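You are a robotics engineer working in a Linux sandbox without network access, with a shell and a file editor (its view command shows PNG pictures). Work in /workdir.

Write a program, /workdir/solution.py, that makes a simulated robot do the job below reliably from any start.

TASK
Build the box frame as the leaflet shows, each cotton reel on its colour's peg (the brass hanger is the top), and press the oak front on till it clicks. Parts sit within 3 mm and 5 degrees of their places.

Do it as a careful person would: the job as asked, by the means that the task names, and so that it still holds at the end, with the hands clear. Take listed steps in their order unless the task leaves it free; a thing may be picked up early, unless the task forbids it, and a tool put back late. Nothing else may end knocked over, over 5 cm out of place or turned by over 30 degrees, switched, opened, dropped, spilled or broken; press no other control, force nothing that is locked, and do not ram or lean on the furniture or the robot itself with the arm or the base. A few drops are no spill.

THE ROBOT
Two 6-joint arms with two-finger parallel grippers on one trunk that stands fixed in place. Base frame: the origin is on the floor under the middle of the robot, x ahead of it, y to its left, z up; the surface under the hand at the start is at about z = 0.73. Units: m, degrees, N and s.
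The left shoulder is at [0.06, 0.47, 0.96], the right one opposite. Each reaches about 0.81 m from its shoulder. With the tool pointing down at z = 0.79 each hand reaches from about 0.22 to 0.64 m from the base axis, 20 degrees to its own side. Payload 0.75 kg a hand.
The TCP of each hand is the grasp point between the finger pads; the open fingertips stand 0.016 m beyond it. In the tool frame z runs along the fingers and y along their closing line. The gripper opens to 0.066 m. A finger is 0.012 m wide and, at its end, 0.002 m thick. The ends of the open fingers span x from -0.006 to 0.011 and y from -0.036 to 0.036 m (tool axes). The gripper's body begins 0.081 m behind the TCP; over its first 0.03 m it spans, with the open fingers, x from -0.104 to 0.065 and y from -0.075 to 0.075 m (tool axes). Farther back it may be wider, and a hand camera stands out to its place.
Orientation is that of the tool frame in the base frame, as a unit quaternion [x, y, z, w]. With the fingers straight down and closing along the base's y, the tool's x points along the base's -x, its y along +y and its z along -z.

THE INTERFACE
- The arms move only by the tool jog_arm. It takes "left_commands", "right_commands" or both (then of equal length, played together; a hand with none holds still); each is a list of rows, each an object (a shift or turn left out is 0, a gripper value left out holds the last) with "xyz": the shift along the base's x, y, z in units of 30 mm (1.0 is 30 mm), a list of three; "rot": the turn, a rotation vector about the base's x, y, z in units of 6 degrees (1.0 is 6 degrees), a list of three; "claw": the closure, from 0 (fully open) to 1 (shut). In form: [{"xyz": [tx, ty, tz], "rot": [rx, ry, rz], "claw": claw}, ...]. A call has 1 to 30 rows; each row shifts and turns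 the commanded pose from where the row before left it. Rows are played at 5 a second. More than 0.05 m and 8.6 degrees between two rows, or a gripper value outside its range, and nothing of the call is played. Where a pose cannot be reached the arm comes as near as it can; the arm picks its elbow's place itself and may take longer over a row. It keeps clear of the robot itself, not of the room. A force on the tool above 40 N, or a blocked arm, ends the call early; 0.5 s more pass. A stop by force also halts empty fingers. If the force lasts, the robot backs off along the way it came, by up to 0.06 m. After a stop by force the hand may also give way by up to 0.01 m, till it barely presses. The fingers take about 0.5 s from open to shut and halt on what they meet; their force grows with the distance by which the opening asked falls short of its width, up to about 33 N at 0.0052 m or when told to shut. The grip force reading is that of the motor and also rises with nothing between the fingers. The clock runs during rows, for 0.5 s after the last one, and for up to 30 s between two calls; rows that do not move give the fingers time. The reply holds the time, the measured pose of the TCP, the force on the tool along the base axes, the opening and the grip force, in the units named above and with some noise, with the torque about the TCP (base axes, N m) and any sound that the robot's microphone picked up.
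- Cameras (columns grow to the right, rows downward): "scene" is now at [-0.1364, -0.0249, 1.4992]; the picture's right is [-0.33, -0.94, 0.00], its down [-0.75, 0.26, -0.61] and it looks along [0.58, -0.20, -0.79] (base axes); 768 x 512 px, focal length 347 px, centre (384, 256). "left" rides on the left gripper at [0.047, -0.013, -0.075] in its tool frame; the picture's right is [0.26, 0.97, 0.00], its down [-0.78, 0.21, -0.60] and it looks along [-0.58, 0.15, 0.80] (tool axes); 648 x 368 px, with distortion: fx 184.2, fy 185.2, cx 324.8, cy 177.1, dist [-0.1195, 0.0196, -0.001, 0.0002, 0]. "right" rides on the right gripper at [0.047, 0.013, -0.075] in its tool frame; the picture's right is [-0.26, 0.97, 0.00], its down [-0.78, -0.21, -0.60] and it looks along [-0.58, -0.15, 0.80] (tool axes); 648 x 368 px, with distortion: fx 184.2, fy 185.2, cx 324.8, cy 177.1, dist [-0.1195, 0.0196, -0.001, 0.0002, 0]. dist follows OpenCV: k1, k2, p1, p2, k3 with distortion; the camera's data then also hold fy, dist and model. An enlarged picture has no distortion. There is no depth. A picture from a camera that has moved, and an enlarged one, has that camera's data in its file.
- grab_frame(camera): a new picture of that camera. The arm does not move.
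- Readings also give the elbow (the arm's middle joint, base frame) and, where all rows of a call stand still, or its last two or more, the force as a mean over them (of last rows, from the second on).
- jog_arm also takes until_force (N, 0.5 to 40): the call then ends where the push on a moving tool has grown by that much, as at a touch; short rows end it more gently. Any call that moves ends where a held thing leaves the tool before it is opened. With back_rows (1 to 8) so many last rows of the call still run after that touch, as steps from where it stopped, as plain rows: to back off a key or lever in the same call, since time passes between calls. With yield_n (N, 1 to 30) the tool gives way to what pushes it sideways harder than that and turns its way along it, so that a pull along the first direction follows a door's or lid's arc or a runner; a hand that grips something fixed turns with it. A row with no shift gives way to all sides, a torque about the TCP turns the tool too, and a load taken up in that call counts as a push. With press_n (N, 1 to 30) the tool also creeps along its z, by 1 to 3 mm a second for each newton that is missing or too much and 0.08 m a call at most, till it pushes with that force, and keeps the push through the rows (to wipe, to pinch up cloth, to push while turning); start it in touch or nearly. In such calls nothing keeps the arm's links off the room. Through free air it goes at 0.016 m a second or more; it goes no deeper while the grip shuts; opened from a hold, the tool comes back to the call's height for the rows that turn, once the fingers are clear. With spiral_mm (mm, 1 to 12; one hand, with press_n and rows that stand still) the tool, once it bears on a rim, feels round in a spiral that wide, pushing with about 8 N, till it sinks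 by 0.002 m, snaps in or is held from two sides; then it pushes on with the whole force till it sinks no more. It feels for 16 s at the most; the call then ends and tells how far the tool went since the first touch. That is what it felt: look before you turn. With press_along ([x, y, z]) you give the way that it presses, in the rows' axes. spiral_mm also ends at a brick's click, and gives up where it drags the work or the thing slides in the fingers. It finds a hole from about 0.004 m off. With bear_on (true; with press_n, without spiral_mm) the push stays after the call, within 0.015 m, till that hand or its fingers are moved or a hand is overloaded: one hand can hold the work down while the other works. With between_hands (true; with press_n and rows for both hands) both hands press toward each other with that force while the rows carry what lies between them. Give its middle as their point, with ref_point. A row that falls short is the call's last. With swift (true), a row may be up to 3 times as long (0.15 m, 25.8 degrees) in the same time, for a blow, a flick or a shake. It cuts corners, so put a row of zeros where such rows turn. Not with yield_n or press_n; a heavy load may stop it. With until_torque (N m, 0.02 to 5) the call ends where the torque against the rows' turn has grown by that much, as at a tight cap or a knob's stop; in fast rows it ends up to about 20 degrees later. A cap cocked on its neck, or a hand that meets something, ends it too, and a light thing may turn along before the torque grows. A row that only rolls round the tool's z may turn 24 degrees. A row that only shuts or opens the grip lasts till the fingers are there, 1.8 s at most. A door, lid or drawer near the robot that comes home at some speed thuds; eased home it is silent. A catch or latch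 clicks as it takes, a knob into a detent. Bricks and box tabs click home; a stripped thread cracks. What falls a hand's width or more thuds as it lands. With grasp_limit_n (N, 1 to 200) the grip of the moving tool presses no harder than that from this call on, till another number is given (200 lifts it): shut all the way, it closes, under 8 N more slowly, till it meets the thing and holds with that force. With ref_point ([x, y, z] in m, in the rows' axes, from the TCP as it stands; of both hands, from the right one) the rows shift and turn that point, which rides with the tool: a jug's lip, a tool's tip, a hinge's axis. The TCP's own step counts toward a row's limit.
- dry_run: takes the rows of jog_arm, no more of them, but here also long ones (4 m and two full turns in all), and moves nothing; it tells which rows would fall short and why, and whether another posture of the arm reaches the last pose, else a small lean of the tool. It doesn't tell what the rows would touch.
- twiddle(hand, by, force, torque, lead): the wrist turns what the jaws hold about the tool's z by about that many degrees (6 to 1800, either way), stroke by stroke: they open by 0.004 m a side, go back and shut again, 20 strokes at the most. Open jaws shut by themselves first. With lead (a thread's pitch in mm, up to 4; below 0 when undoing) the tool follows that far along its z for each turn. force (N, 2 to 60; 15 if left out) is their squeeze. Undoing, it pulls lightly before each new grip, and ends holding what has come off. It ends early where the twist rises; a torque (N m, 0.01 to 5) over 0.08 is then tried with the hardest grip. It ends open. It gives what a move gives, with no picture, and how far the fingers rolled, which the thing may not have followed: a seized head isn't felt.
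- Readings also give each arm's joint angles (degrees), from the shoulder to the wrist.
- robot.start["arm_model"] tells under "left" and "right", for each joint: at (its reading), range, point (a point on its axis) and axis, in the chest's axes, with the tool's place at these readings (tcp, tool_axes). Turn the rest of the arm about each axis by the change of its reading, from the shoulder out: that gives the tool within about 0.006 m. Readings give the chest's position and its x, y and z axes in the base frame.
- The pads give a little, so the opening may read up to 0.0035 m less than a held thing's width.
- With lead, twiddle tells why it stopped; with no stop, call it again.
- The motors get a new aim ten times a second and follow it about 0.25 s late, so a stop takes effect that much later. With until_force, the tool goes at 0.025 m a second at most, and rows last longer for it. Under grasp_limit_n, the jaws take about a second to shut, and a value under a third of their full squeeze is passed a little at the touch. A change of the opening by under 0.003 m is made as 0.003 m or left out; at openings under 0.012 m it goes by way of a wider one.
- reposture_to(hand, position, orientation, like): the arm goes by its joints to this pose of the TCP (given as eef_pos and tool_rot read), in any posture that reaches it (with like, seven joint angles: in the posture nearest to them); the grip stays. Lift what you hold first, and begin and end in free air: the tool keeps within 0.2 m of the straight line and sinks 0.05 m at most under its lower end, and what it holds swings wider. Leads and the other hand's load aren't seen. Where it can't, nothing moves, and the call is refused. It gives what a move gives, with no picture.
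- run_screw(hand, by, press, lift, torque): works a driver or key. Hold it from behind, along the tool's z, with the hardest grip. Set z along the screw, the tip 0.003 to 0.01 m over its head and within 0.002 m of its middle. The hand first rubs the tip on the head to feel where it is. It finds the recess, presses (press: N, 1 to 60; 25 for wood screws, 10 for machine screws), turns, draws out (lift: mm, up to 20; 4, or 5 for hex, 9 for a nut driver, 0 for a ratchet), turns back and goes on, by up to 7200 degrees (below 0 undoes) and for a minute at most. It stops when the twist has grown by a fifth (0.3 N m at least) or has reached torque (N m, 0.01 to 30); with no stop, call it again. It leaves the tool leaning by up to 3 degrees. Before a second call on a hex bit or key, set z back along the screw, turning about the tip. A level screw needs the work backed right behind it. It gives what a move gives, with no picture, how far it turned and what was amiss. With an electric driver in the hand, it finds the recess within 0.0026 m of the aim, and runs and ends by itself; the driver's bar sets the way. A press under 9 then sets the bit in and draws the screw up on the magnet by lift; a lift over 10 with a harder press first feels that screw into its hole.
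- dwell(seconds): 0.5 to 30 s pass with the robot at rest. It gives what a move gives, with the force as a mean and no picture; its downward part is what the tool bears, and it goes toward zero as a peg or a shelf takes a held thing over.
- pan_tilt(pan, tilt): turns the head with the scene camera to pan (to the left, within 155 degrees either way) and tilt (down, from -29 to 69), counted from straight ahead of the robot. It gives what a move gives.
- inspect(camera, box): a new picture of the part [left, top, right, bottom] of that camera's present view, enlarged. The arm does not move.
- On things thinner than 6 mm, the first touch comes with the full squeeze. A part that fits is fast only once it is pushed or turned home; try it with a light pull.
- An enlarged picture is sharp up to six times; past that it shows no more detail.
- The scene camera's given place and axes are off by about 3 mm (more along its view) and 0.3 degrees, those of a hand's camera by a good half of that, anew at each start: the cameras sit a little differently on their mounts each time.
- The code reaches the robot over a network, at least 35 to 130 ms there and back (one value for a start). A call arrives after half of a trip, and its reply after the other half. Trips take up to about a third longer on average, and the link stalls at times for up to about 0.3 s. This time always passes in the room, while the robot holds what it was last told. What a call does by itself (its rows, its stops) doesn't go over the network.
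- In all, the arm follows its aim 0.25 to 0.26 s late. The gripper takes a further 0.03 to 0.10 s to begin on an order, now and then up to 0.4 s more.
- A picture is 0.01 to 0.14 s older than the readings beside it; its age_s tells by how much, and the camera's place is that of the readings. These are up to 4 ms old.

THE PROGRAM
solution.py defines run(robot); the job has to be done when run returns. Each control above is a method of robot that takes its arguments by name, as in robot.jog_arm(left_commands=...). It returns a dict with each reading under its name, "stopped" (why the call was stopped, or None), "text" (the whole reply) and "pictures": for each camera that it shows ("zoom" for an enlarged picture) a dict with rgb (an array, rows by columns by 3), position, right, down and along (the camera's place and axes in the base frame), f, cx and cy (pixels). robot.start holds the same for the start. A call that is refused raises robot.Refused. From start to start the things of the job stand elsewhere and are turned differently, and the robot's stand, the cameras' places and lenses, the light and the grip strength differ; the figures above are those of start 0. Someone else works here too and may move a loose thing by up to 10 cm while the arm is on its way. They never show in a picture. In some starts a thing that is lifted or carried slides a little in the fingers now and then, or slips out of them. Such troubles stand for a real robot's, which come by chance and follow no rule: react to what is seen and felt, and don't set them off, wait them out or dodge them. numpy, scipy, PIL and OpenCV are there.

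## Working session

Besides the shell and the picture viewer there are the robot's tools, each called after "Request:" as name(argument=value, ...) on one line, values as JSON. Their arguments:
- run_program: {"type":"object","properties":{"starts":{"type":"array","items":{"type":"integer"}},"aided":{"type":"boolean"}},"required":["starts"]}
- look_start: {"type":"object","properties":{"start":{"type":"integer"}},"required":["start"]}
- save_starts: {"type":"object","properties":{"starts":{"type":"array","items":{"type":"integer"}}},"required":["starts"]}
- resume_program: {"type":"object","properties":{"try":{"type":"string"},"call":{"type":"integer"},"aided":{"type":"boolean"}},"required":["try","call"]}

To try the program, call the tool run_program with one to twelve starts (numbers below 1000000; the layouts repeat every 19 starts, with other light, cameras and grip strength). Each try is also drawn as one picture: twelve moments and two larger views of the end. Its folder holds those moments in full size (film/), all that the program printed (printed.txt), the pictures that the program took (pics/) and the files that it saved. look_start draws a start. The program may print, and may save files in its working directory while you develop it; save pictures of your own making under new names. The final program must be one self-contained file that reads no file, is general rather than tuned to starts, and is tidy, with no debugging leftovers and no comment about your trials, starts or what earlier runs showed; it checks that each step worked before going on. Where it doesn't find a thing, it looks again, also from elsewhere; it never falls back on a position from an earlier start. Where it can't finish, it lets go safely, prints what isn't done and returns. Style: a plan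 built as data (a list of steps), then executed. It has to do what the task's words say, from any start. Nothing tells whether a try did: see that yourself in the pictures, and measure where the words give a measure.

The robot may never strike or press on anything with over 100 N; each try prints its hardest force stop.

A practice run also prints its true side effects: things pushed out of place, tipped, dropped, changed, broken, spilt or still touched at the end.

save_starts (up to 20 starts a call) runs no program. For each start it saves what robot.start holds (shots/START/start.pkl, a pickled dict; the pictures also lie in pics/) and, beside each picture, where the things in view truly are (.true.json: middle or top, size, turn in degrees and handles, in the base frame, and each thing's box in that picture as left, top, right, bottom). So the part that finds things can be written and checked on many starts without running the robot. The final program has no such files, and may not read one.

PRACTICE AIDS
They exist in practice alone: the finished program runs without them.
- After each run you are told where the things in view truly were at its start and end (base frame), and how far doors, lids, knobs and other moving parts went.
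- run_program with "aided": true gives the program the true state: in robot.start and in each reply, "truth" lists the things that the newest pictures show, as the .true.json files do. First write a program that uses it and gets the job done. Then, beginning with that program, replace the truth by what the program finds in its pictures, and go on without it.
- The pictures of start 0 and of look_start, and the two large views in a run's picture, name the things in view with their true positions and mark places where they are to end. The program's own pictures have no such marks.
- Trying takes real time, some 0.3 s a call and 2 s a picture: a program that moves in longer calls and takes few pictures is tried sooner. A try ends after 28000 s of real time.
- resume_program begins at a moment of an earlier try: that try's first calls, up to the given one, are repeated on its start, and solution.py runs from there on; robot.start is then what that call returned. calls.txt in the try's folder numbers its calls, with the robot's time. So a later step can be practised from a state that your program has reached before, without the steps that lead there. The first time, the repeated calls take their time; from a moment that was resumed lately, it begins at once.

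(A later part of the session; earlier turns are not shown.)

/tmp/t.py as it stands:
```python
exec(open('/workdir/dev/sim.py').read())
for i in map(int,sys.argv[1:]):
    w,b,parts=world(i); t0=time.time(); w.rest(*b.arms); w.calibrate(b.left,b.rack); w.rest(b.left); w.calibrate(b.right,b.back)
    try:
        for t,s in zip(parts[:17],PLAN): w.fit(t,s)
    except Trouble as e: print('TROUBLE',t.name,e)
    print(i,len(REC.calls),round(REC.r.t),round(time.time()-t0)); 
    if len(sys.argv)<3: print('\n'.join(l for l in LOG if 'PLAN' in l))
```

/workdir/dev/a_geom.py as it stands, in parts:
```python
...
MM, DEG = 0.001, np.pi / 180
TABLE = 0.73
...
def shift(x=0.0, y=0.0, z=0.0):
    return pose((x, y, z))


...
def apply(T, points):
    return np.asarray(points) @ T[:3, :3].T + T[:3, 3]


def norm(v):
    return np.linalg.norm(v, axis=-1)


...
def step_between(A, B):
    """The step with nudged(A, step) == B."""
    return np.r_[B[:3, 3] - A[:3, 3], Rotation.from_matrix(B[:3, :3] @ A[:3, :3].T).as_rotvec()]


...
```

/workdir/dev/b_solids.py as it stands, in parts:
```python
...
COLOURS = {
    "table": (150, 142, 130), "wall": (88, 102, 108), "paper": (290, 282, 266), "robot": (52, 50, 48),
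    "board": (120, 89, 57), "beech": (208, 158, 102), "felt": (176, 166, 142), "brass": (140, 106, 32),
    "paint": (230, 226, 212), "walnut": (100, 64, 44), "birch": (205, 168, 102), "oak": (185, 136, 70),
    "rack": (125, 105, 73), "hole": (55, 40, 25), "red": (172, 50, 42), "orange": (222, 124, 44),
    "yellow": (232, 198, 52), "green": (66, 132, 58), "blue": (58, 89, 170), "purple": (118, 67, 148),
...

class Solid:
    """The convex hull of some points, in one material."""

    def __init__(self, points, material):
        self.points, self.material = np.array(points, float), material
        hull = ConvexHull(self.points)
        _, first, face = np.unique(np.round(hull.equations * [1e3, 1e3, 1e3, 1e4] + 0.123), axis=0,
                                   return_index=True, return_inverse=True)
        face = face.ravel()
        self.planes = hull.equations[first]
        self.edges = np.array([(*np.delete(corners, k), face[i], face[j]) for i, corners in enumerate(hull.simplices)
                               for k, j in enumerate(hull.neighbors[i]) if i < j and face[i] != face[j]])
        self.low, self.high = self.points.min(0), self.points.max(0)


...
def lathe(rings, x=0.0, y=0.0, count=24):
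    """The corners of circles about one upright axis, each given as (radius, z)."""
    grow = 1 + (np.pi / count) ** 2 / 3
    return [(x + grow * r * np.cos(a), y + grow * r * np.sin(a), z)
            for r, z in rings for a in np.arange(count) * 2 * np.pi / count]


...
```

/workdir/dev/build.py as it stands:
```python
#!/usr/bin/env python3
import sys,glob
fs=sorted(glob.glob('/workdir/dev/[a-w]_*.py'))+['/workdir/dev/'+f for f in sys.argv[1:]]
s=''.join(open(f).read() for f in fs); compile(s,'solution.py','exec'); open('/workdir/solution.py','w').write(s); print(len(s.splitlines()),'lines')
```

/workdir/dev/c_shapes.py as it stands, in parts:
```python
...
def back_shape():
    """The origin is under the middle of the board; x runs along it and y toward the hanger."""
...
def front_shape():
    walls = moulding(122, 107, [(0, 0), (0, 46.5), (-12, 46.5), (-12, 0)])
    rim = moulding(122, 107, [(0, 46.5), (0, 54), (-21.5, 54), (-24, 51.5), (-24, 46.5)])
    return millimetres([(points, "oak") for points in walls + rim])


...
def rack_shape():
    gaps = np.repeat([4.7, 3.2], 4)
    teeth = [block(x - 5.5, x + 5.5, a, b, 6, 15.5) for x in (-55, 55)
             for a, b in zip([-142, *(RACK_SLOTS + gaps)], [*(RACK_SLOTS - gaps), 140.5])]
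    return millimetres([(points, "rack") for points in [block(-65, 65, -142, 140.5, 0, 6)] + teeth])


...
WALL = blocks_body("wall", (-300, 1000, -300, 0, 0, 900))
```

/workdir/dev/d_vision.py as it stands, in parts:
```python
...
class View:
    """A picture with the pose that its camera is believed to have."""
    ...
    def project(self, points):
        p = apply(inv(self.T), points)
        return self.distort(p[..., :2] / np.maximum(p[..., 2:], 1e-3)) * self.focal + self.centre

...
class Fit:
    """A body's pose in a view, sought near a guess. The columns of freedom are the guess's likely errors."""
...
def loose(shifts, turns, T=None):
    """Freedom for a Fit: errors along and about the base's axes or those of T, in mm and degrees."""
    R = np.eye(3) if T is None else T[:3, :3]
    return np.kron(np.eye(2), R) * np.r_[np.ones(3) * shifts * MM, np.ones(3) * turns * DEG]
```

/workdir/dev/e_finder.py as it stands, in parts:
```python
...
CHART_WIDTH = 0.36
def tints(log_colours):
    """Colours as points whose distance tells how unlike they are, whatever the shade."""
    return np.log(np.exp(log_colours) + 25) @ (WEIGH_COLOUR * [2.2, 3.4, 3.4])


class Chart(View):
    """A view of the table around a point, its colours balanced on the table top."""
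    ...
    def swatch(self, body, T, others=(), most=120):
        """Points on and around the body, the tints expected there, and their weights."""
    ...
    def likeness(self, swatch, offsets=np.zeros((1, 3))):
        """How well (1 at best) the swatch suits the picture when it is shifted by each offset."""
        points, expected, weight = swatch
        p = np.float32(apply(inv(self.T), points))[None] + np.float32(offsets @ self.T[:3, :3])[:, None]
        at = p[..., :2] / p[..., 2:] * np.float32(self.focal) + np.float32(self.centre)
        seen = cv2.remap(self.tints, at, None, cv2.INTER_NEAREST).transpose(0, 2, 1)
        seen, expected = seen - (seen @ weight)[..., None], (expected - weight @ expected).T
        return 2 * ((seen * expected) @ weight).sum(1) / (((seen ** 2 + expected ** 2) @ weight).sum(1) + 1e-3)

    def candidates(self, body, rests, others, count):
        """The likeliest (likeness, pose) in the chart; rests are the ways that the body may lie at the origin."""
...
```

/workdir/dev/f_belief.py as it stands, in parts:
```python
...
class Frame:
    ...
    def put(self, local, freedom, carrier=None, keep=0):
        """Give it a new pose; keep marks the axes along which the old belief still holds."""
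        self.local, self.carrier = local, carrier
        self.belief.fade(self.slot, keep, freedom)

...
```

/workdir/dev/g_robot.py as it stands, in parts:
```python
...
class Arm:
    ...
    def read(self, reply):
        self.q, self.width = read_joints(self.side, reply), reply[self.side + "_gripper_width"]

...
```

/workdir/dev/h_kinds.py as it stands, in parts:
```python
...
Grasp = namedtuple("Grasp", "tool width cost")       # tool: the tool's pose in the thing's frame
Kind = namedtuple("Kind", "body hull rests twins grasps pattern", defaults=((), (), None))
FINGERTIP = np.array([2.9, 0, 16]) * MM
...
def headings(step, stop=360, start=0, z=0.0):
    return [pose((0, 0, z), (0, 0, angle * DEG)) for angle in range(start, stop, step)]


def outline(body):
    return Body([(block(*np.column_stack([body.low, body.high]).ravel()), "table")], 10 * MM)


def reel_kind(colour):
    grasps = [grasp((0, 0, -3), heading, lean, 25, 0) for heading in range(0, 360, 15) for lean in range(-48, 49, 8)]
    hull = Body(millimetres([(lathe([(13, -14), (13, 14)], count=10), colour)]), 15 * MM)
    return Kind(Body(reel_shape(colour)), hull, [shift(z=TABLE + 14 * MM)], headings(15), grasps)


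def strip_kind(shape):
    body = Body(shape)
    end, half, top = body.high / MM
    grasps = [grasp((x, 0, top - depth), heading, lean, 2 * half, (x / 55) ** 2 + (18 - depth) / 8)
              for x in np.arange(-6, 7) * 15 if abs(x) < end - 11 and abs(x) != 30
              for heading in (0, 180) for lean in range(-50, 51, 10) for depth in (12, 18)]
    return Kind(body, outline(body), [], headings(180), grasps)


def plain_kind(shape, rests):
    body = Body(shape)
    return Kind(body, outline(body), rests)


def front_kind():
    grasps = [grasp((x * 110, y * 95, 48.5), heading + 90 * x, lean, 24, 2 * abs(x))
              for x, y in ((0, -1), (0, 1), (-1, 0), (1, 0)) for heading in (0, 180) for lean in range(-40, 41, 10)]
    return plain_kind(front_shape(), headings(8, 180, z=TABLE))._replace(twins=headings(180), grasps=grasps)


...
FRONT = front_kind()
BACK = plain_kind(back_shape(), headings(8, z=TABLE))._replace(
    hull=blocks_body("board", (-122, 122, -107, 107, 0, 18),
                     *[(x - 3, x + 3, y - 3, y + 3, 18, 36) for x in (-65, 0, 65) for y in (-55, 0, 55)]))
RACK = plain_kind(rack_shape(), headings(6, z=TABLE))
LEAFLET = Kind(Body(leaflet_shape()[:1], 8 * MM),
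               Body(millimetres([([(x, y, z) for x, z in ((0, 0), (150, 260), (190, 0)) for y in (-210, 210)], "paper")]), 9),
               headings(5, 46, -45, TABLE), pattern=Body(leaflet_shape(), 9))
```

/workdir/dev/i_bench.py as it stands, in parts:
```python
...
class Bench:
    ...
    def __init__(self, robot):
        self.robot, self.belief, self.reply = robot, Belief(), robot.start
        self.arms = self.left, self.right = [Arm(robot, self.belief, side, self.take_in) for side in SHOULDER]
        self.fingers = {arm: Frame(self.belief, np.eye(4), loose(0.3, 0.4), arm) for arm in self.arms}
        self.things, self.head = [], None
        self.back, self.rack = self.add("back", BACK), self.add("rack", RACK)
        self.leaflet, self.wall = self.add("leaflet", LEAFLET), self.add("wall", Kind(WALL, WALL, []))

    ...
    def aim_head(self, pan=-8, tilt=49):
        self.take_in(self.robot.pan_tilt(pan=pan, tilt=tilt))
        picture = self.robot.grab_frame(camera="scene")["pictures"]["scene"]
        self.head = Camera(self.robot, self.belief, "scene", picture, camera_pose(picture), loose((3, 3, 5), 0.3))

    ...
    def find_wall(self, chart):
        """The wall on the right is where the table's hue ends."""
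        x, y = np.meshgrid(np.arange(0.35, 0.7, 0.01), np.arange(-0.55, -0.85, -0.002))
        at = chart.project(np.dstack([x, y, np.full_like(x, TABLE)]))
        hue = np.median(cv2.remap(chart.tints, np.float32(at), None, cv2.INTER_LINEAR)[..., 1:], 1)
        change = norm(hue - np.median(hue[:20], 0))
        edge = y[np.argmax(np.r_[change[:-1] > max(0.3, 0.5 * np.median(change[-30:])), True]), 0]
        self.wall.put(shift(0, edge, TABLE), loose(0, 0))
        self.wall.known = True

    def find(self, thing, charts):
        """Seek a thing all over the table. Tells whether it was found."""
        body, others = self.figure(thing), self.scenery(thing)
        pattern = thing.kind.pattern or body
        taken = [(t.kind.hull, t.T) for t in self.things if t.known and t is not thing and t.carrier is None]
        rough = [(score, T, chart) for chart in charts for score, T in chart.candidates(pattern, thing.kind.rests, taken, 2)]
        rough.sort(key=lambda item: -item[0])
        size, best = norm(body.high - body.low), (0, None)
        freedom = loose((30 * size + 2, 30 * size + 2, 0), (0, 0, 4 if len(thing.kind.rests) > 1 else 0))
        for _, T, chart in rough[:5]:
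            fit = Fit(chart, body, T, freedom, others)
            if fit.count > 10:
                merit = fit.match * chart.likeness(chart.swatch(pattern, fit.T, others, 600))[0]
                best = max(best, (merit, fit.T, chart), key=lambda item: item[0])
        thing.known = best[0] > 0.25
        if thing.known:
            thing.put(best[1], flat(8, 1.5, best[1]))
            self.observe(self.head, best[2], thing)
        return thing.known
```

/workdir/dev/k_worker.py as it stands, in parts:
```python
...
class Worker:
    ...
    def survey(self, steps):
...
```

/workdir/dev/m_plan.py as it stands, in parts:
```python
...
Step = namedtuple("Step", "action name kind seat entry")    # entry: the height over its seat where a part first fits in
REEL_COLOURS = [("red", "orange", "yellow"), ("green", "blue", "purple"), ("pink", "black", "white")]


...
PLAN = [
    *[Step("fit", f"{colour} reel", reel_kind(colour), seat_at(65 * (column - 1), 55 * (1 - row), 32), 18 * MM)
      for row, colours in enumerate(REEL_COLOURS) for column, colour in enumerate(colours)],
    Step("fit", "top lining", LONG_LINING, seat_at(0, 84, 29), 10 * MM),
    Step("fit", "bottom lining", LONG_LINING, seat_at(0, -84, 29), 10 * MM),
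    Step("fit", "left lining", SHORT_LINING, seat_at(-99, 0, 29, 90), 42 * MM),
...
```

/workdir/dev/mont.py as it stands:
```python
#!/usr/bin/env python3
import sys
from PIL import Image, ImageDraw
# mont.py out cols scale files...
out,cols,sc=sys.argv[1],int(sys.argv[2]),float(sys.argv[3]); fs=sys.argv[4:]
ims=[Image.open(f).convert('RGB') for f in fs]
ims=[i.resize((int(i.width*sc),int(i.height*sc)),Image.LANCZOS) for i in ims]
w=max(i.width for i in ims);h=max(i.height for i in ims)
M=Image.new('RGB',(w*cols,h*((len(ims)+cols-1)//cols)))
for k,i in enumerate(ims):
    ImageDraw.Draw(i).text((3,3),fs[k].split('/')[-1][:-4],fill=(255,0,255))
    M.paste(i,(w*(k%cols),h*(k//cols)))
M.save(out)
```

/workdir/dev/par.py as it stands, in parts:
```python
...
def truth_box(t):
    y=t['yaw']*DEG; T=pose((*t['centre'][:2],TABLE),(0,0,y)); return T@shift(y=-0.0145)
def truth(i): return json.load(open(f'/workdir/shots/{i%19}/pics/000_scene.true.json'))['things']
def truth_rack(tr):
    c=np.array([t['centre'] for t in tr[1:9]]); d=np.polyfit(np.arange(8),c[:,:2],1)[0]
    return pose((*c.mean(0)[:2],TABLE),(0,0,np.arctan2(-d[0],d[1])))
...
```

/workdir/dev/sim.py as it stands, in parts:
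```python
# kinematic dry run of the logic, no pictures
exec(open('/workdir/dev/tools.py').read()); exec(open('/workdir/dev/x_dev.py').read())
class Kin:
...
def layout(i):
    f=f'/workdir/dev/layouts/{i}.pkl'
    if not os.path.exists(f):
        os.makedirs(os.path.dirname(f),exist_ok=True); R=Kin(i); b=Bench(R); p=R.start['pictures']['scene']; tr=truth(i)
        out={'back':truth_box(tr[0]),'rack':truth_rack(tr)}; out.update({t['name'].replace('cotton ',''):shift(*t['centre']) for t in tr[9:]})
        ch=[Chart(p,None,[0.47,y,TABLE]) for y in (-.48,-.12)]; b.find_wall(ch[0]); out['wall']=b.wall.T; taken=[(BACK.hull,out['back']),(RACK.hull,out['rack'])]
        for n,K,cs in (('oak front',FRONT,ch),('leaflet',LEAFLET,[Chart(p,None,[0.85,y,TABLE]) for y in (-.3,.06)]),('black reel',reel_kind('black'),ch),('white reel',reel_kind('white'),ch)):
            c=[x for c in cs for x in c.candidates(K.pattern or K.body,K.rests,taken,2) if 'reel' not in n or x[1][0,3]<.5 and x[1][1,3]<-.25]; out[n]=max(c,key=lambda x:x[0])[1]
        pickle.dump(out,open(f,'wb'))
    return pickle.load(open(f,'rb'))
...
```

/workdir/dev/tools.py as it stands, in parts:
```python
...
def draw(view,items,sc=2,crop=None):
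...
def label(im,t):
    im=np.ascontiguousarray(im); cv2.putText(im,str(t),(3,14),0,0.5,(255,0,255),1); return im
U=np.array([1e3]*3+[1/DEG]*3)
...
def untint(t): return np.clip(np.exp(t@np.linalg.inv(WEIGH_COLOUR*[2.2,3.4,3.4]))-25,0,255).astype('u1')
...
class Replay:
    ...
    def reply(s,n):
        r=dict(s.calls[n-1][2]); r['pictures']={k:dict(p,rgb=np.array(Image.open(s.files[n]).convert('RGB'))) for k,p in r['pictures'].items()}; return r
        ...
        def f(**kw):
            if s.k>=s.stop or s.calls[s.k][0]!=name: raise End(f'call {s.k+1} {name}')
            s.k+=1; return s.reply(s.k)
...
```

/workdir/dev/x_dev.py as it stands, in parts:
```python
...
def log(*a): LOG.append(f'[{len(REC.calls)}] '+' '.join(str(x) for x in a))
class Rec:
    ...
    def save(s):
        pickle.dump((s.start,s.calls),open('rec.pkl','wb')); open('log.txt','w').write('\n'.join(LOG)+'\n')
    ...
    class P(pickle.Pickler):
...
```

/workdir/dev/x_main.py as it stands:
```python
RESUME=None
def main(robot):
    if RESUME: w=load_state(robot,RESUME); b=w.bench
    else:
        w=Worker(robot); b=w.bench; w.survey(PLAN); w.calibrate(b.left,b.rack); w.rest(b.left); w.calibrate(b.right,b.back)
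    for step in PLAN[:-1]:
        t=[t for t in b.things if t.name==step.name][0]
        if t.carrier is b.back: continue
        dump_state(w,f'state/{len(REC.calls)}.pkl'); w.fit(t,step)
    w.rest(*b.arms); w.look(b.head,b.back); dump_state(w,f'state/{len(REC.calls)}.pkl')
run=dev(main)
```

View /tmp/a.png

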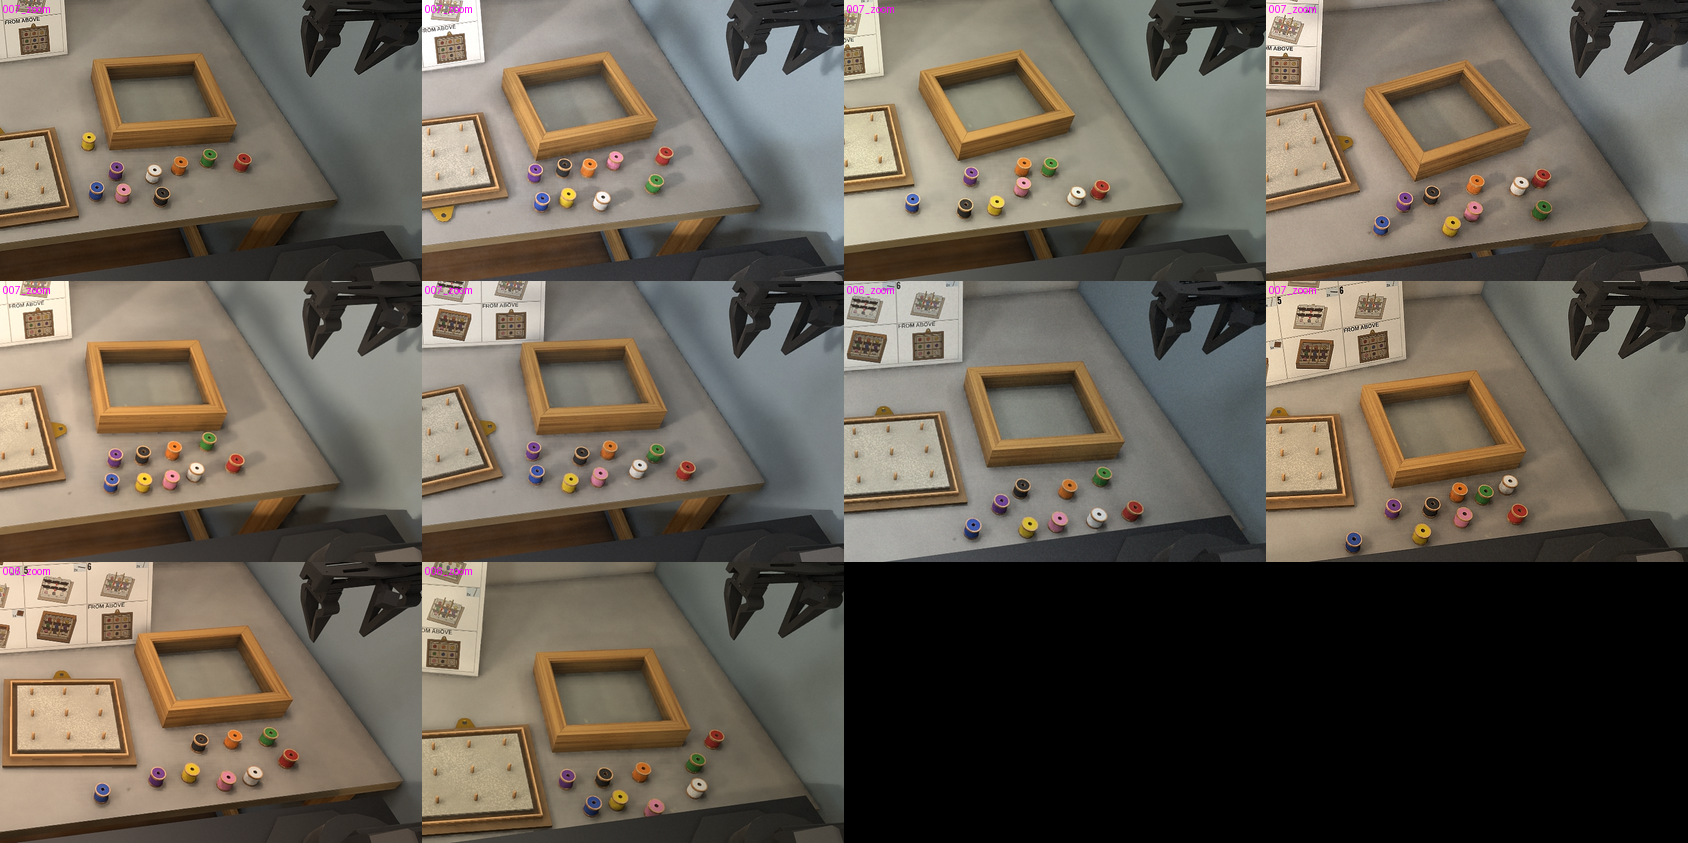

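```bash
cd /workdir && cat >> dev/tools.py <<'E'
def surveys(): return sorted(glob.glob('/workdir/runs/020_*'))+['/workdir/runs/019_start5']
def survey_charts(d):
    R=Replay(os.path.basename(d)); n=[k+1 for k,c in enumerate(R.calls) if c[0]=='inspect'][:3]
    return [Chart(R.reply(k)['pictures']['zoom'],None,[.47,-.48+j*CHART_WIDTH,TABLE]) for j,k in enumerate(n)], int(d.split('start')[1])%19
E
cat > /tmp/r.py <<'E'
exec(open('/workdir/dev/tools.py').read())
names=[c for r in REEL_COLOURS for c in r]; ref=tints(np.log([COLOURS[c] for c in names])); ring=np.array(lathe([(6.5,14),(8.5,14)]))*MM; M={c:[] for c in names}
for d in surveys():
    ch,i=survey_charts(d); tr=truth(i); out=[]; P={t['name'].split()[0]:shift(*t['centre']) for t in tr[9:]}; c=ch[0]
    for n in ('black','white'):
        K=reel_kind(n); P[n]=max([x for x in c.candidates(K.body,K.rests,[(K.hull,T) for T in P.values()],4) if .22<x[1][0,3]<.45],key=lambda x:x[0]*Fit(c,K.body,x[1],loose((3,3,0),0)).match)[1]
    for n,T in P.items():
        K=reel_kind(n); f=Fit(c,K.body,T,loose((4,4,0),0)); t=np.median(cv2.remap(c.tints,np.float32(c.project(apply(f.T,ring)))[None],None,1)[0],0); M[n].append(t)
        ds=norm(ref-t); k=names.index(n); out.append(f"{n[:3]} {f.match:.2f} {c.likeness(c.swatch(K.body,f.T,[],600))[0]:.2f} {ds[k]:.1f}/{np.delete(ds,k).min():.1f}")
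    print(i,' | '.join(out))
for n,r in zip(names,ref): print(n,r,np.mean(M[n],0),np.std(M[n],0),untint(np.mean(M[n],0)),COLOURS[n])
E
python3 /tmp/r.py
```

```text
1 red 0.90 0.89 0.1/3.3 | ora 0.80 0.90 0.2/2.1 | yel 0.74 0.88 0.3/2.1 | gre 0.88 0.85 0.1/3.7 | blu 0.80 0.82 0.3/3.5 | pur 0.86 0.82 0.2/2.4 | pin 0.80 0.73 0.3/1.9 | bla 0.80 0.75 0.4/2.4 | whi 0.91 0.68 0.3/2.1
2 red 0.96 0.86 0.4/3.1 | ora 0.68 0.88 0.3/2.1 | yel 0.70 0.86 0.3/2.1 | gre 0.90 0.85 0.3/3.7 | blu 0.79 0.79 0.4/3.4 | pur 0.81 0.80 0.3/2.4 | pin 0.82 0.73 0.3/2.0 | bla 0.82 0.66 0.6/2.2 | whi 0.78 0.63 0.3/2.1
3 red 0.95 0.87 0.3/3.2 | ora 0.74 0.86 0.4/2.1 | yel 0.73 0.85 0.9/2.0 | gre 0.99 0.80 0.4/3.6 | blu 0.79 0.80 0.5/3.3 | pur 0.84 0.81 0.3/2.2 | pin 0.82 0.66 0.4/1.8 | bla 0.11 0.15 1.7/2.6 | whi 0.86 0.63 0.2/2.0
8 red 0.96 0.87 0.3/3.2 | ora 0.73 0.91 0.4/2.1 | yel 0.63 0.89 0.5/2.3 | gre 0.88 0.87 0.1/3.6 | blu 0.82 0.80 0.4/3.5 | pur 0.82 0.83 0.4/2.5 | pin 0.83 0.75 0.4/2.0 | bla 0.75 0.73 0.5/2.2 | whi 0.85 0.64 0.4/2.2
9 red 0.87 0.87 0.3/3.2 | ora 0.67 0.87 0.2/2.0 | yel 0.67 0.86 0.2/2.1 | gre 0.87 0.80 0.4/3.5 | blu 0.79 0.76 0.4/3.3 | pur 0.83 0.79 0.2/2.3 | pin 0.75 0.73 0.2/1.9 | bla 0.84 0.68 0.5/2.4 | whi 0.84 0.67 0.2/2.1
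12 red 0.94 0.88 0.2/3.3 | ora 0.68 0.89 0.2/2.1 | yel 0.62 0.87 0.2/2.1 | gre 0.92 0.82 0.2/3.7 | blu 0.81 0.78 0.3/3.4 | pur 0.88 0.81 0.2/2.4 | pin 0.80 0.74 0.2/2.0 | bla 0.85 0.71 0.5/2.4 | whi 0.83 0.62 0.2/2.1
13 red 0.96 0.88 0.2/3.3 | ora 0.63 0.88 0.3/2.2 | yel 0.71 0.89 0.2/2.0 | gre 0.95 0.82 0.2/3.7 | blu 0.80 0.80 0.4/3.4 | pur 0.81 0.81 0.3/2.3 | pin 0.87 0.75 0.3/2.0 | bla 0.95 0.76 0.5/2.3 | whi 0.83 0.61 0.2/2.1
15 red 0.84 0.87 0.1/3.4 | ora 0.66 0.88 0.4/2.0 | yel 0.75 0.90 0.5/2.3 | gre 0.81 0.83 0.2/3.8 | blu 0.83 0.79 0.2/3.5 | pur 0.83 0.83 0.2/2.4 | pin 0.81 0.79 0.1/2.1 | bla 0.74 0.73 0.4/2.4 | whi 0.85 0.69 0.2/2.1
17 red 0.96 0.88 0.2/3.3 | ora 0.66 0.88 0.3/1.9 | yel 0.69 0.88 0.3/2.2 | gre 0.95 0.80 0.3/3.7 | blu 0.76 0.75 0.4/3.4 | pur 0.78 0.83 0.3/2.4 | pin 0.92 0.75 0.2/1.9 | bla 0.82 0.72 0.6/2.3 | whi 0.87 0.68 0.2/2.1
0 red 0.92 0.86 0.2/3.4 | ora 0.67 0.89 0.3/2.1 | yel 0.69 0.88 0.3/2.2 | gre 0.92 0.86 0.1/3.7 | blu 0.78 0.80 0.2/3.4 | pur 0.79 0.80 0.3/2.4 | pin 0.72 0.64 0.2/2.1 | bla 0.81 0.72 0.5/2.3 | whi 0.82 0.66 0.1/2.0
5 red 0.94 0.89 0.2/3.3 | ora 0.73 0.90 0.2/2.1 | yel 0.65 0.90 0.2/2.1 | gre 0.89 0.85 0.1/3.7 | blu 0.81 0.82 0.2/3.5 | pur 0.81 0.83 0.2/2.4 | pin 0.90 0.78 0.2/2.1 | bla 0.74 0.72 0.4/2.3 | whi 0.86 0.72 0.2/2.1
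red [10.12  4.03  2.61] [10.25  3.91  2.49] [0.09 0.07 0.06] [178  55  46] (172, 50, 42)
orange [10.81  4.77 -0.81] [11.    4.84 -0.8 ] [0.07 0.19 0.08] [246 136  49] (222, 124, 44)
yellow [11.22  4.51 -2.82] [11.39  4.55 -2.83] [0.08 0.31 0.18] [254 216  57] (232, 198, 52)
green [10.26  0.34 -3.62] [10.4   0.42 -3.55] [0.08 0.09 0.08] [ 73 141  62] (66, 132, 58)
blue [10.58 -3.19  0.67] [10.83 -3.07  0.82] [0.09 0.1  0.04] [ 70 100 191] (58, 89, 170)
purple [10.73 -0.71  3.28] [10.99 -0.69  3.22] [0.06 0.05 0.07] [135  78 168] (118, 67, 148)
pink [11.65  1.05  1.76] [11.86  1.    1.71] [0.07 0.07 0.08] [250 157 185] (228, 140, 166)
black [ 9.37  0.16 -0.04] [9.81 0.46 0.02] [0.08 0.4  0.11] [66 61 56] (47, 46, 44)
white [12.1   0.2  -0.09] [12.31  0.2  -0.02] [0.09 0.04 0.03] [250 244 236] (225, 222, 212)
```

```bash
cd /workdir && python3 - <<'E'
s=open('dev/e_finder.py').read()
s=s.replace("""        seen, expected = seen - (seen @ weight)[..., None], (expected - weight @ expected).T
        return 2 * ((seen * expected) @ weight).sum(1) / (((seen ** 2 + expected ** 2) @ weight).sum(1) + 1e-3)
""","""        overall = 0.4 * norm(seen @ weight - weight @ expected) ** 2 + 1e-3
        seen, expected = seen - (seen @ weight)[..., None], (expected - weight @ expected).T
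        return 2 * ((seen * expected) @ weight).sum(1) / (((seen ** 2 + expected ** 2) @ weight).sum(1) + overall)

    def bears(self, swatch, material):
        \"\"\"Whether the picture has a material's colour where the swatch has it.\"\"\"
        points, expected, _ = swatch
        own = norm((expected - tints(np.log(COLOURS[material]))) * [0.6, 1, 1]) < 0.55
        if not own.any():
            return False
        seen = cv2.remap(self.tints, np.float32(self.project(points[own]))[None], None, cv2.INTER_LINEAR)[0]
        return norm(np.median(seen - expected[own], 0) * [0.7, 1, 1]) < 1.15
""")
open('dev/e_finder.py','w').write(s)
s=open('dev/h_kinds.py').read()
s=s.replace('"body hull rests twins grasps pattern", defaults=((), (), None)','"body hull mark rests twins grasps pattern", defaults=((), (), None)')
s=s.replace("hull, [shift(z=TABLE + 14","hull, colour, [shift(z=TABLE + 14").replace("Kind(body, outline(body), [], headings","Kind(body, outline(body), shape[0][1], [], headings")
s=s.replace("def plain_kind(shape, rests)","def plain_kind(shape, mark, rests)").replace("Kind(body, outline(body), rests)","Kind(body, outline(body), mark, rests)")
s=s.replace("front_shape(), headings",'front_shape(), "oak", headings').replace("back_shape(), headings",'back_shape(), "brass", headings').replace("rack_shape(), headings",'rack_shape(), "rack", headings').replace("               headings(5, 46",'               "paper", headings(5, 46')
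open('dev/h_kinds.py','w').write(s)
s=open('dev/i_bench.py').read()
s=s.replace("Kind(WALL, WALL, [])",'Kind(WALL, WALL, "wall", [])').replace("thing.kind.rests, taken, 2)","thing.kind.rests, taken, 3)")
s=s.replace("""        for _, T, chart in rough[:5]:
            fit = Fit(chart, body, T, freedom, others)
            if fit.count > 10:
                merit = fit.match * chart.likeness(chart.swatch(pattern, fit.T, others, 600))[0]
""","""        for (_, T, chart), flip in itertools.product(rough[:5], headings(180 if thing is self.back else 360)):
            fit = Fit(chart, body, T @ flip, freedom, others)
            swatch = chart.swatch(pattern, fit.T, others, 1500)
            if fit.count > 10 and chart.bears(swatch, thing.kind.mark):
                merit = fit.match * chart.likeness(swatch)[0]
""")
open('dev/i_bench.py','w').write(s)
s=open('dev/b_solids.py').read()
for k,v in dict(red=(178,55,46),orange=(240,133,48),yellow=(248,212,56),green=(72,139,61),blue=(68,98,187),purple=(132,76,165),pink=(246,154,182),black=(58,55,52),white=(245,240,232)).items():
    import re; s=re.sub(rf'"{k}": \(.*?\)',f'"{k}": {v}',s)
open('dev/b_solids.py','w').write(s)
E
cat > /tmp/sv.py <<'E'
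exec(open('/workdir/dev/tools.py').read()); exec(open('/workdir/dev/x_dev.py').read()); DRAW=False
_b=Chart.bears; DIST={}
def bears(self,sw,m):
    r=_b(self,sw,m); points,expected,_=sw; own = norm((expected - tints(np.log(COLOURS[m]))) * [0.6, 1, 1]) < 0.55
    if own.any():
        seen = cv2.remap(self.tints, np.float32(self.project(points[own]))[None], None, 1)[0]; DIST.setdefault(m,[]).append((self.likeness(sw)[0],np.median(seen - expected[own], 0)))
    return r
Chart.bears=bears
for d in surveys()[int(sys.argv[1])::2]:
    R=Replay(os.path.basename(d)); REC=Rec(R); w=Worker(REC); b=w.bench; i=int(d.split('start')[1])%19; t0=time.time(); DIST.clear()
    R.k=[c[0] for c in R.calls].index('pan_tilt'); w.rest=lambda *a:0; w.survey(PLAN); tr=truth(i); N={t.name:t for t in b.things}
    print(i,f'{time.time()-t0:.0f}s back',step_between(truth_box(tr[0]),b.back.T)[[0,1,5]]*U[[0,1,5]],'rack',step_between(truth_rack(tr),b.rack.T)[[0,1,5]]*U[[0,1,5]],'reels',max(norm(N[t['name'].replace('cotton ','')].T[:3,3]-t['centre']) for t in tr[9:]).round(4),'leaf',b.leaflet.T[:2,3]*1e3,'wall',b.wall.T[1,3].round(3),[ (m[:3],max(v,key=lambda x:x[0]-.1*norm(x[1]))[1].round(1).tolist()) for m,v in DIST.items() if norm(max(v,key=lambda x:x[0]-.1*norm(x[1]))[1]*[.7,1,1])>.6])
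    pickle.dump({t.name:t.T for t in b.things if t.known and t.carrier is None},open(f'/workdir/dev/layouts/{i}.pkl','wb'))
E
export OMP_NUM_THREADS=1 OPENBLAS_NUM_THREADS=1; python3 /tmp/sv.py 0 > /tmp/o0 & python3 /tmp/sv.py 1 > /tmp/o1; wait; cat /tmp/o0 /tmp/o1 | sed -E 's/([0-9]\.[0-9])[0-9]{5,}/\1/g'
```

```text
1 23s back [2.  0.  0.3] rack [-0.9  0.2  0.2] reels 0.0032 leaf [0. 0.] wall -0.55 [('bra', [-0.3, -0.5, 0.4]), ('pur', [-0.5, 0.2, -0.6]), ('yel', [-0.3, -0.5, 0.4])]
3 23s back [-0.3  0.6 -0. ] rack [-3.2 -0.3  0.1] reels 0.0023 leaf [704.9  43.4] wall -0.654 [('bra', [-0.3, -0.6, 0.4]), ('pur', [-0.4, 0.3, -0.6]), ('blu', [-0.3, 0.6, -0.1]), ('yel', [-0.4, -0.8, 0.6])]
9 23s back [-0.2  2.   0.6] rack [-3.1  1.3  0.1] reels 0.0018 leaf [0. 0.] wall -0.656 [('pur', [-0.4, 0.4, -0.6]), ('blu', [-0.3, 0.8, 0.0]), ('yel', [-0.4, -0.5, 0.3])]
13 22s back [-0.7 -0.5  0.1] rack [-3.1 -0.9  0.2] reels 0.0015 leaf [ 671.4 -126.6] wall -0.6 [('blu', [-0.4, 0.6, -0.1])]
17 22s back [ 3.9  1.8 -0.2] rack [2.2 1.2 0. ] reels 0.0046 leaf [ 665.8 -198.8] wall -0.552 [('blu', [-0.4, 0.8, -0.0])]
5 21s back [ 0.7 -0.2  0.5] rack [-1.3 -0.1  0. ] reels 0.001 leaf [0. 0.] wall -0.658 [('pur', [-0.5, 0.3, -0.5]), ('blu', [-0.6, 0.6, -0.1])]
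2 24s back [-1.8  2.9 -0.3] rack [-2.9  2.6  0. ] reels 0.0055 leaf [729.8 -17.6] wall -0.654 [('pur', [-0.3, 0.2, -0.5])]
8 24s back [-1.1  0.7 -0.3] rack [-3.2 -0.3  0.1] reels 0.0016 leaf [698.5  16.8] wall -0.58 [('rac', [-0.8, -0.2, 0.1])]
12 23s back [ 0.6 -3.8 -0.3] rack [-0.4 -4.2  0. ] reels 0.0037 leaf [ 744.6 -150.1] wall -0.55 [('pur', [-0.4, 0.3, -0.5]), ('blu', [-0.3, 0.6, 0.0])]
15 23s back [-0.5  0.6 -0.7] rack [-0.5  0.4 -0.2] reels 0.004 leaf [ 646.3 -183.3] wall -0.652 [('rac', [-0.8, -0.2, 0.1]), ('pur', [-0.6, 0.2, -0.4]), ('blu', [-0.6, 0.6, -0.0])]
not found: red reel
0 22s back [3.3 0.2 0.4] rack [ 0.6 -0.4  0.1] reels 1.0104 leaf [642.   20.7] wall -0.572 [('bra', [-0.2, -0.6, 0.6]), ('pur', [-0.6, 0.3, -0.6])]
```

```bash
cd /workdir && python3 - <<'E'
s=open('dev/e_finder.py').read()
s=s.replace("""        return norm(np.median(seen - expected[own], 0) * [0.7, 1, 1]) < 1.15
""","""        rivals = tints(np.log([COLOURS[name] for name in (material, "table", *sum(REEL_COLOURS, ()))]))
        unlike = norm((rivals[0] + np.median(seen - expected[own], 0) - rivals) * [0.7, 1, 1])
        return unlike[0] < min(1.6, unlike.min() + 0.3)
""")
open('dev/e_finder.py','w').write(s)
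s=open('dev/m_plan.py').read()
line='REEL_COLOURS = [("red", "orange", "yellow"), ("green", "blue", "purple"), ("pink", "black", "white")]\n'
s=s.replace(line,''); open('dev/m_plan.py','w').write(s)
s=open('dev/b_solids.py').read(); s=s.replace("}\n\n\nclass Solid","}\n"+line+"\n\nclass Solid").replace('"paper": (290, 282, 266)','"paper": (255, 250, 240)'); open('dev/b_solids.py','w').write(s)
s=open('dev/i_bench.py').read()
a=s.index('        """The wall on the right'); b=s.index("        self.wall.put(")
s=s[:a]+'''        """The wall on the right ends where the table's hue begins."""
        x, y = np.meshgrid(np.arange(0.3, 0.6, 0.01), np.arange(-0.85, -0.55, 0.002))
        at = chart.project(np.dstack([x, y, np.full_like(x, TABLE)]))
        hue = np.median(cv2.remap(chart.tints, np.float32(at), None, cv2.INTER_LINEAR)[..., 1:], 1)
        edge = y[np.argmax(norm(hue - tints(np.log(COLOURS["table"]))[1:]) < norm(hue - np.median(hue[:40], 0))), 0]
'''+s[b:]
open('dev/i_bench.py','w').write(s)
E
sed -i "s/,\[ (m\[:3\].*/)/" /tmp/sv.py; cat >> /tmp/sv.py <<'E'
    n=[k+1 for k,c in enumerate(R.calls) if c[0]=='inspect'][4]; v=View(R.reply(n)['pictures']['zoom']); Image.fromarray(label(draw(v,[v.project(apply(t.T,t.kind.body.probes)) for t in (b.leaflet,b.wall)],2),i)).resize((460,307),Image.LANCZOS).save(f'/tmp/lf{i}.png')
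E
export OMP_NUM_THREADS=1 OPENBLAS_NUM_THREADS=1; python3 /tmp/sv.py 0 > /tmp/o0 & python3 /tmp/sv.py 1 > /tmp/o1; wait; cat /tmp/o0 /tmp/o1; python3 dev/mont.py /tmp/a.png 4 1 /tmp/lf*.png
```

```text
1 23s back [2.2 0.1 0.3] rack [-0.7  0.2  0.2] reels 0.0032 leaf [0. 0.] wall -0.654
3 23s back [-0.1  0.6 -0. ] rack [-2.9 -0.2  0.1] reels 0.0021 leaf [705.7  43.6] wall -0.652
9 22s back [-0.4  2.1  0.6] rack [-3.7  1.1  0.1] reels 0.0019 leaf [757.2 -40.1] wall -0.654
13 22s back [-0.6 -0.5  0.1] rack [-2.9 -0.8  0.2] reels 0.0014 leaf [ 672.1 -126.6] wall -0.706
17 22s back [ 3.3  1.2 -0.2] rack [1.1 0.8 0.1] reels 0.0029 leaf [ 666.1 -199. ] wall -0.748
5 23s back [ 0.4 -0.1  0.5] rack [-1.6 -0.1  0.1] reels 0.0013 leaf [ 660.8 -166.6] wall -0.656
2 23s back [-1.7  3.  -0.4] rack [-2.6  2.7  0. ] reels 0.0054 leaf [730.5 -17.5] wall -0.652
8 23s back [-0.8  0.9 -0.3] rack [-2.9 -0.1  0.1] reels 0.0016 leaf [699.2  16.9] wall -0.708
12 22s back [ 0.8 -3.7 -0.4] rack [-0.1 -4.1  0. ] reels 0.0036 leaf [ 745.4 -150.1] wall -0.662
15 22s back [-0.4  0.6 -0.7] rack [-0.4  0.4 -0.2] reels 0.0039 leaf [ 646.7 -183.3] wall -0.65
0 23s back [3.6 0.3 0.4] rack [ 1.  -0.2  0.1] reels 0.0032 leaf [642.9  20.6] wall -0.704
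```

View /tmp/a.png

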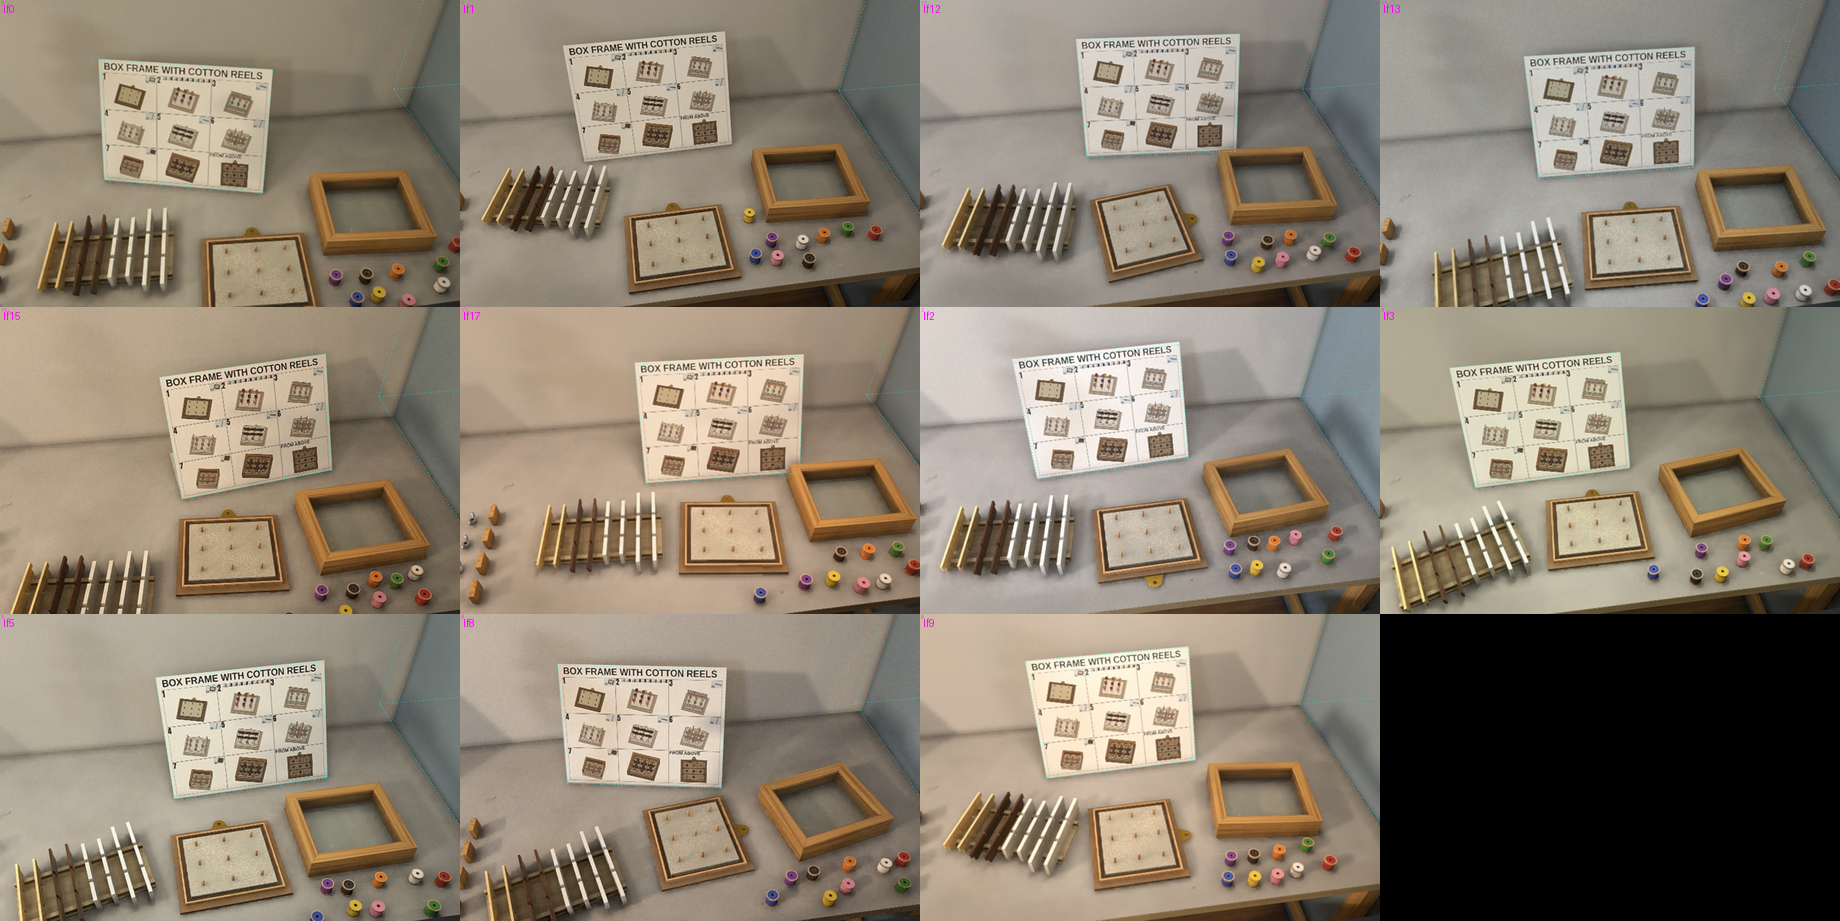

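```bash
cd /workdir && dev/build.py x_dev.py x_main.py; cat > /tmp/r.py <<'E'
exec(open('/workdir/dev/tools.py').read())
for d in surveys()[:4]:
  R=Replay(os.path.basename(d)); n=[k+1 for k,c in enumerate(R.calls) if c[0]=='inspect'][3:6]
  charts=[Chart(R.reply(k)['pictures']['zoom'],None,[.75,-.48+j*CHART_WIDTH,TABLE]) for j,k in enumerate(n)]; K=LEAFLET
  rough = sorted([(score, T, chart) for chart in charts for score, T in chart.candidates(K.pattern, K.rests, [], 3)],key=lambda x:-x[0])
  for s,T,c in rough[:3]:
    f=Fit(c,K.body,T,loose((17,17,0),(0,0,4)),[]); sw=c.swatch(K.pattern,f.T,[],1500); print(d[-2:],round(s,2),T[:2,3]*1e3,f.T[:2,3]*1e3,round(f.match,2),c.likeness(sw),c.bears(sw,'paper'))
E
python3 /tmp/r.py; OMP_NUM_THREADS=1 python3 /tmp/t.py 0 1 2 3 8 9 12 13 15 17
```

```text
1478 lines
20 0.54 [774. -24.] [768.23 -32.97] 0.5 [0.44] True
20 0.49 [750. -12.] [768.23 -32.54] 0.5 [0.44] True
20 0.47 [786. -48.] [768.26 -32.69] 0.5 [0.43] True
21 0.64 [738. -12.] [735.39 -15.12] 0.5 [0.47] True
21 0.53 [750. 120.] [738.11 125.34] 0.44 [0.31] True
21 0.52 [762. -12.] [748.38 -12.54] 0.58 [0.48] True
22 0.58 [714.  48.] [703.51  41.94] 1.0 [0.52] True
22 0.57 [714.  60.] [703.36  41.81] 1.0 [0.52] True
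22 0.49 [678.  60.] [703.32  41.87] 1.0 [0.51] True
27 0.53 [702.  12.] [701.13  14.68] 0.71 [0.49] True
27 0.51 [726.  12.] [701.07  14.62] 0.71 [0.49] True
27 0.47 [738. 156.] [728.11 157.14] 0.44 [0.3] True
0 253 647 12
1 256 672 10
2 291 803 10
3 287 771 10
TROUBLE left lining no grasp brings the left lining to its place
8 151 408 6
TROUBLE left lining no grasp brings the left lining to its place
9 163 446 6
TROUBLE left lining no grasp brings the left lining to its place
12 163 445 6
13 279 735 12
15 268 703 11
17 304 857 12
```

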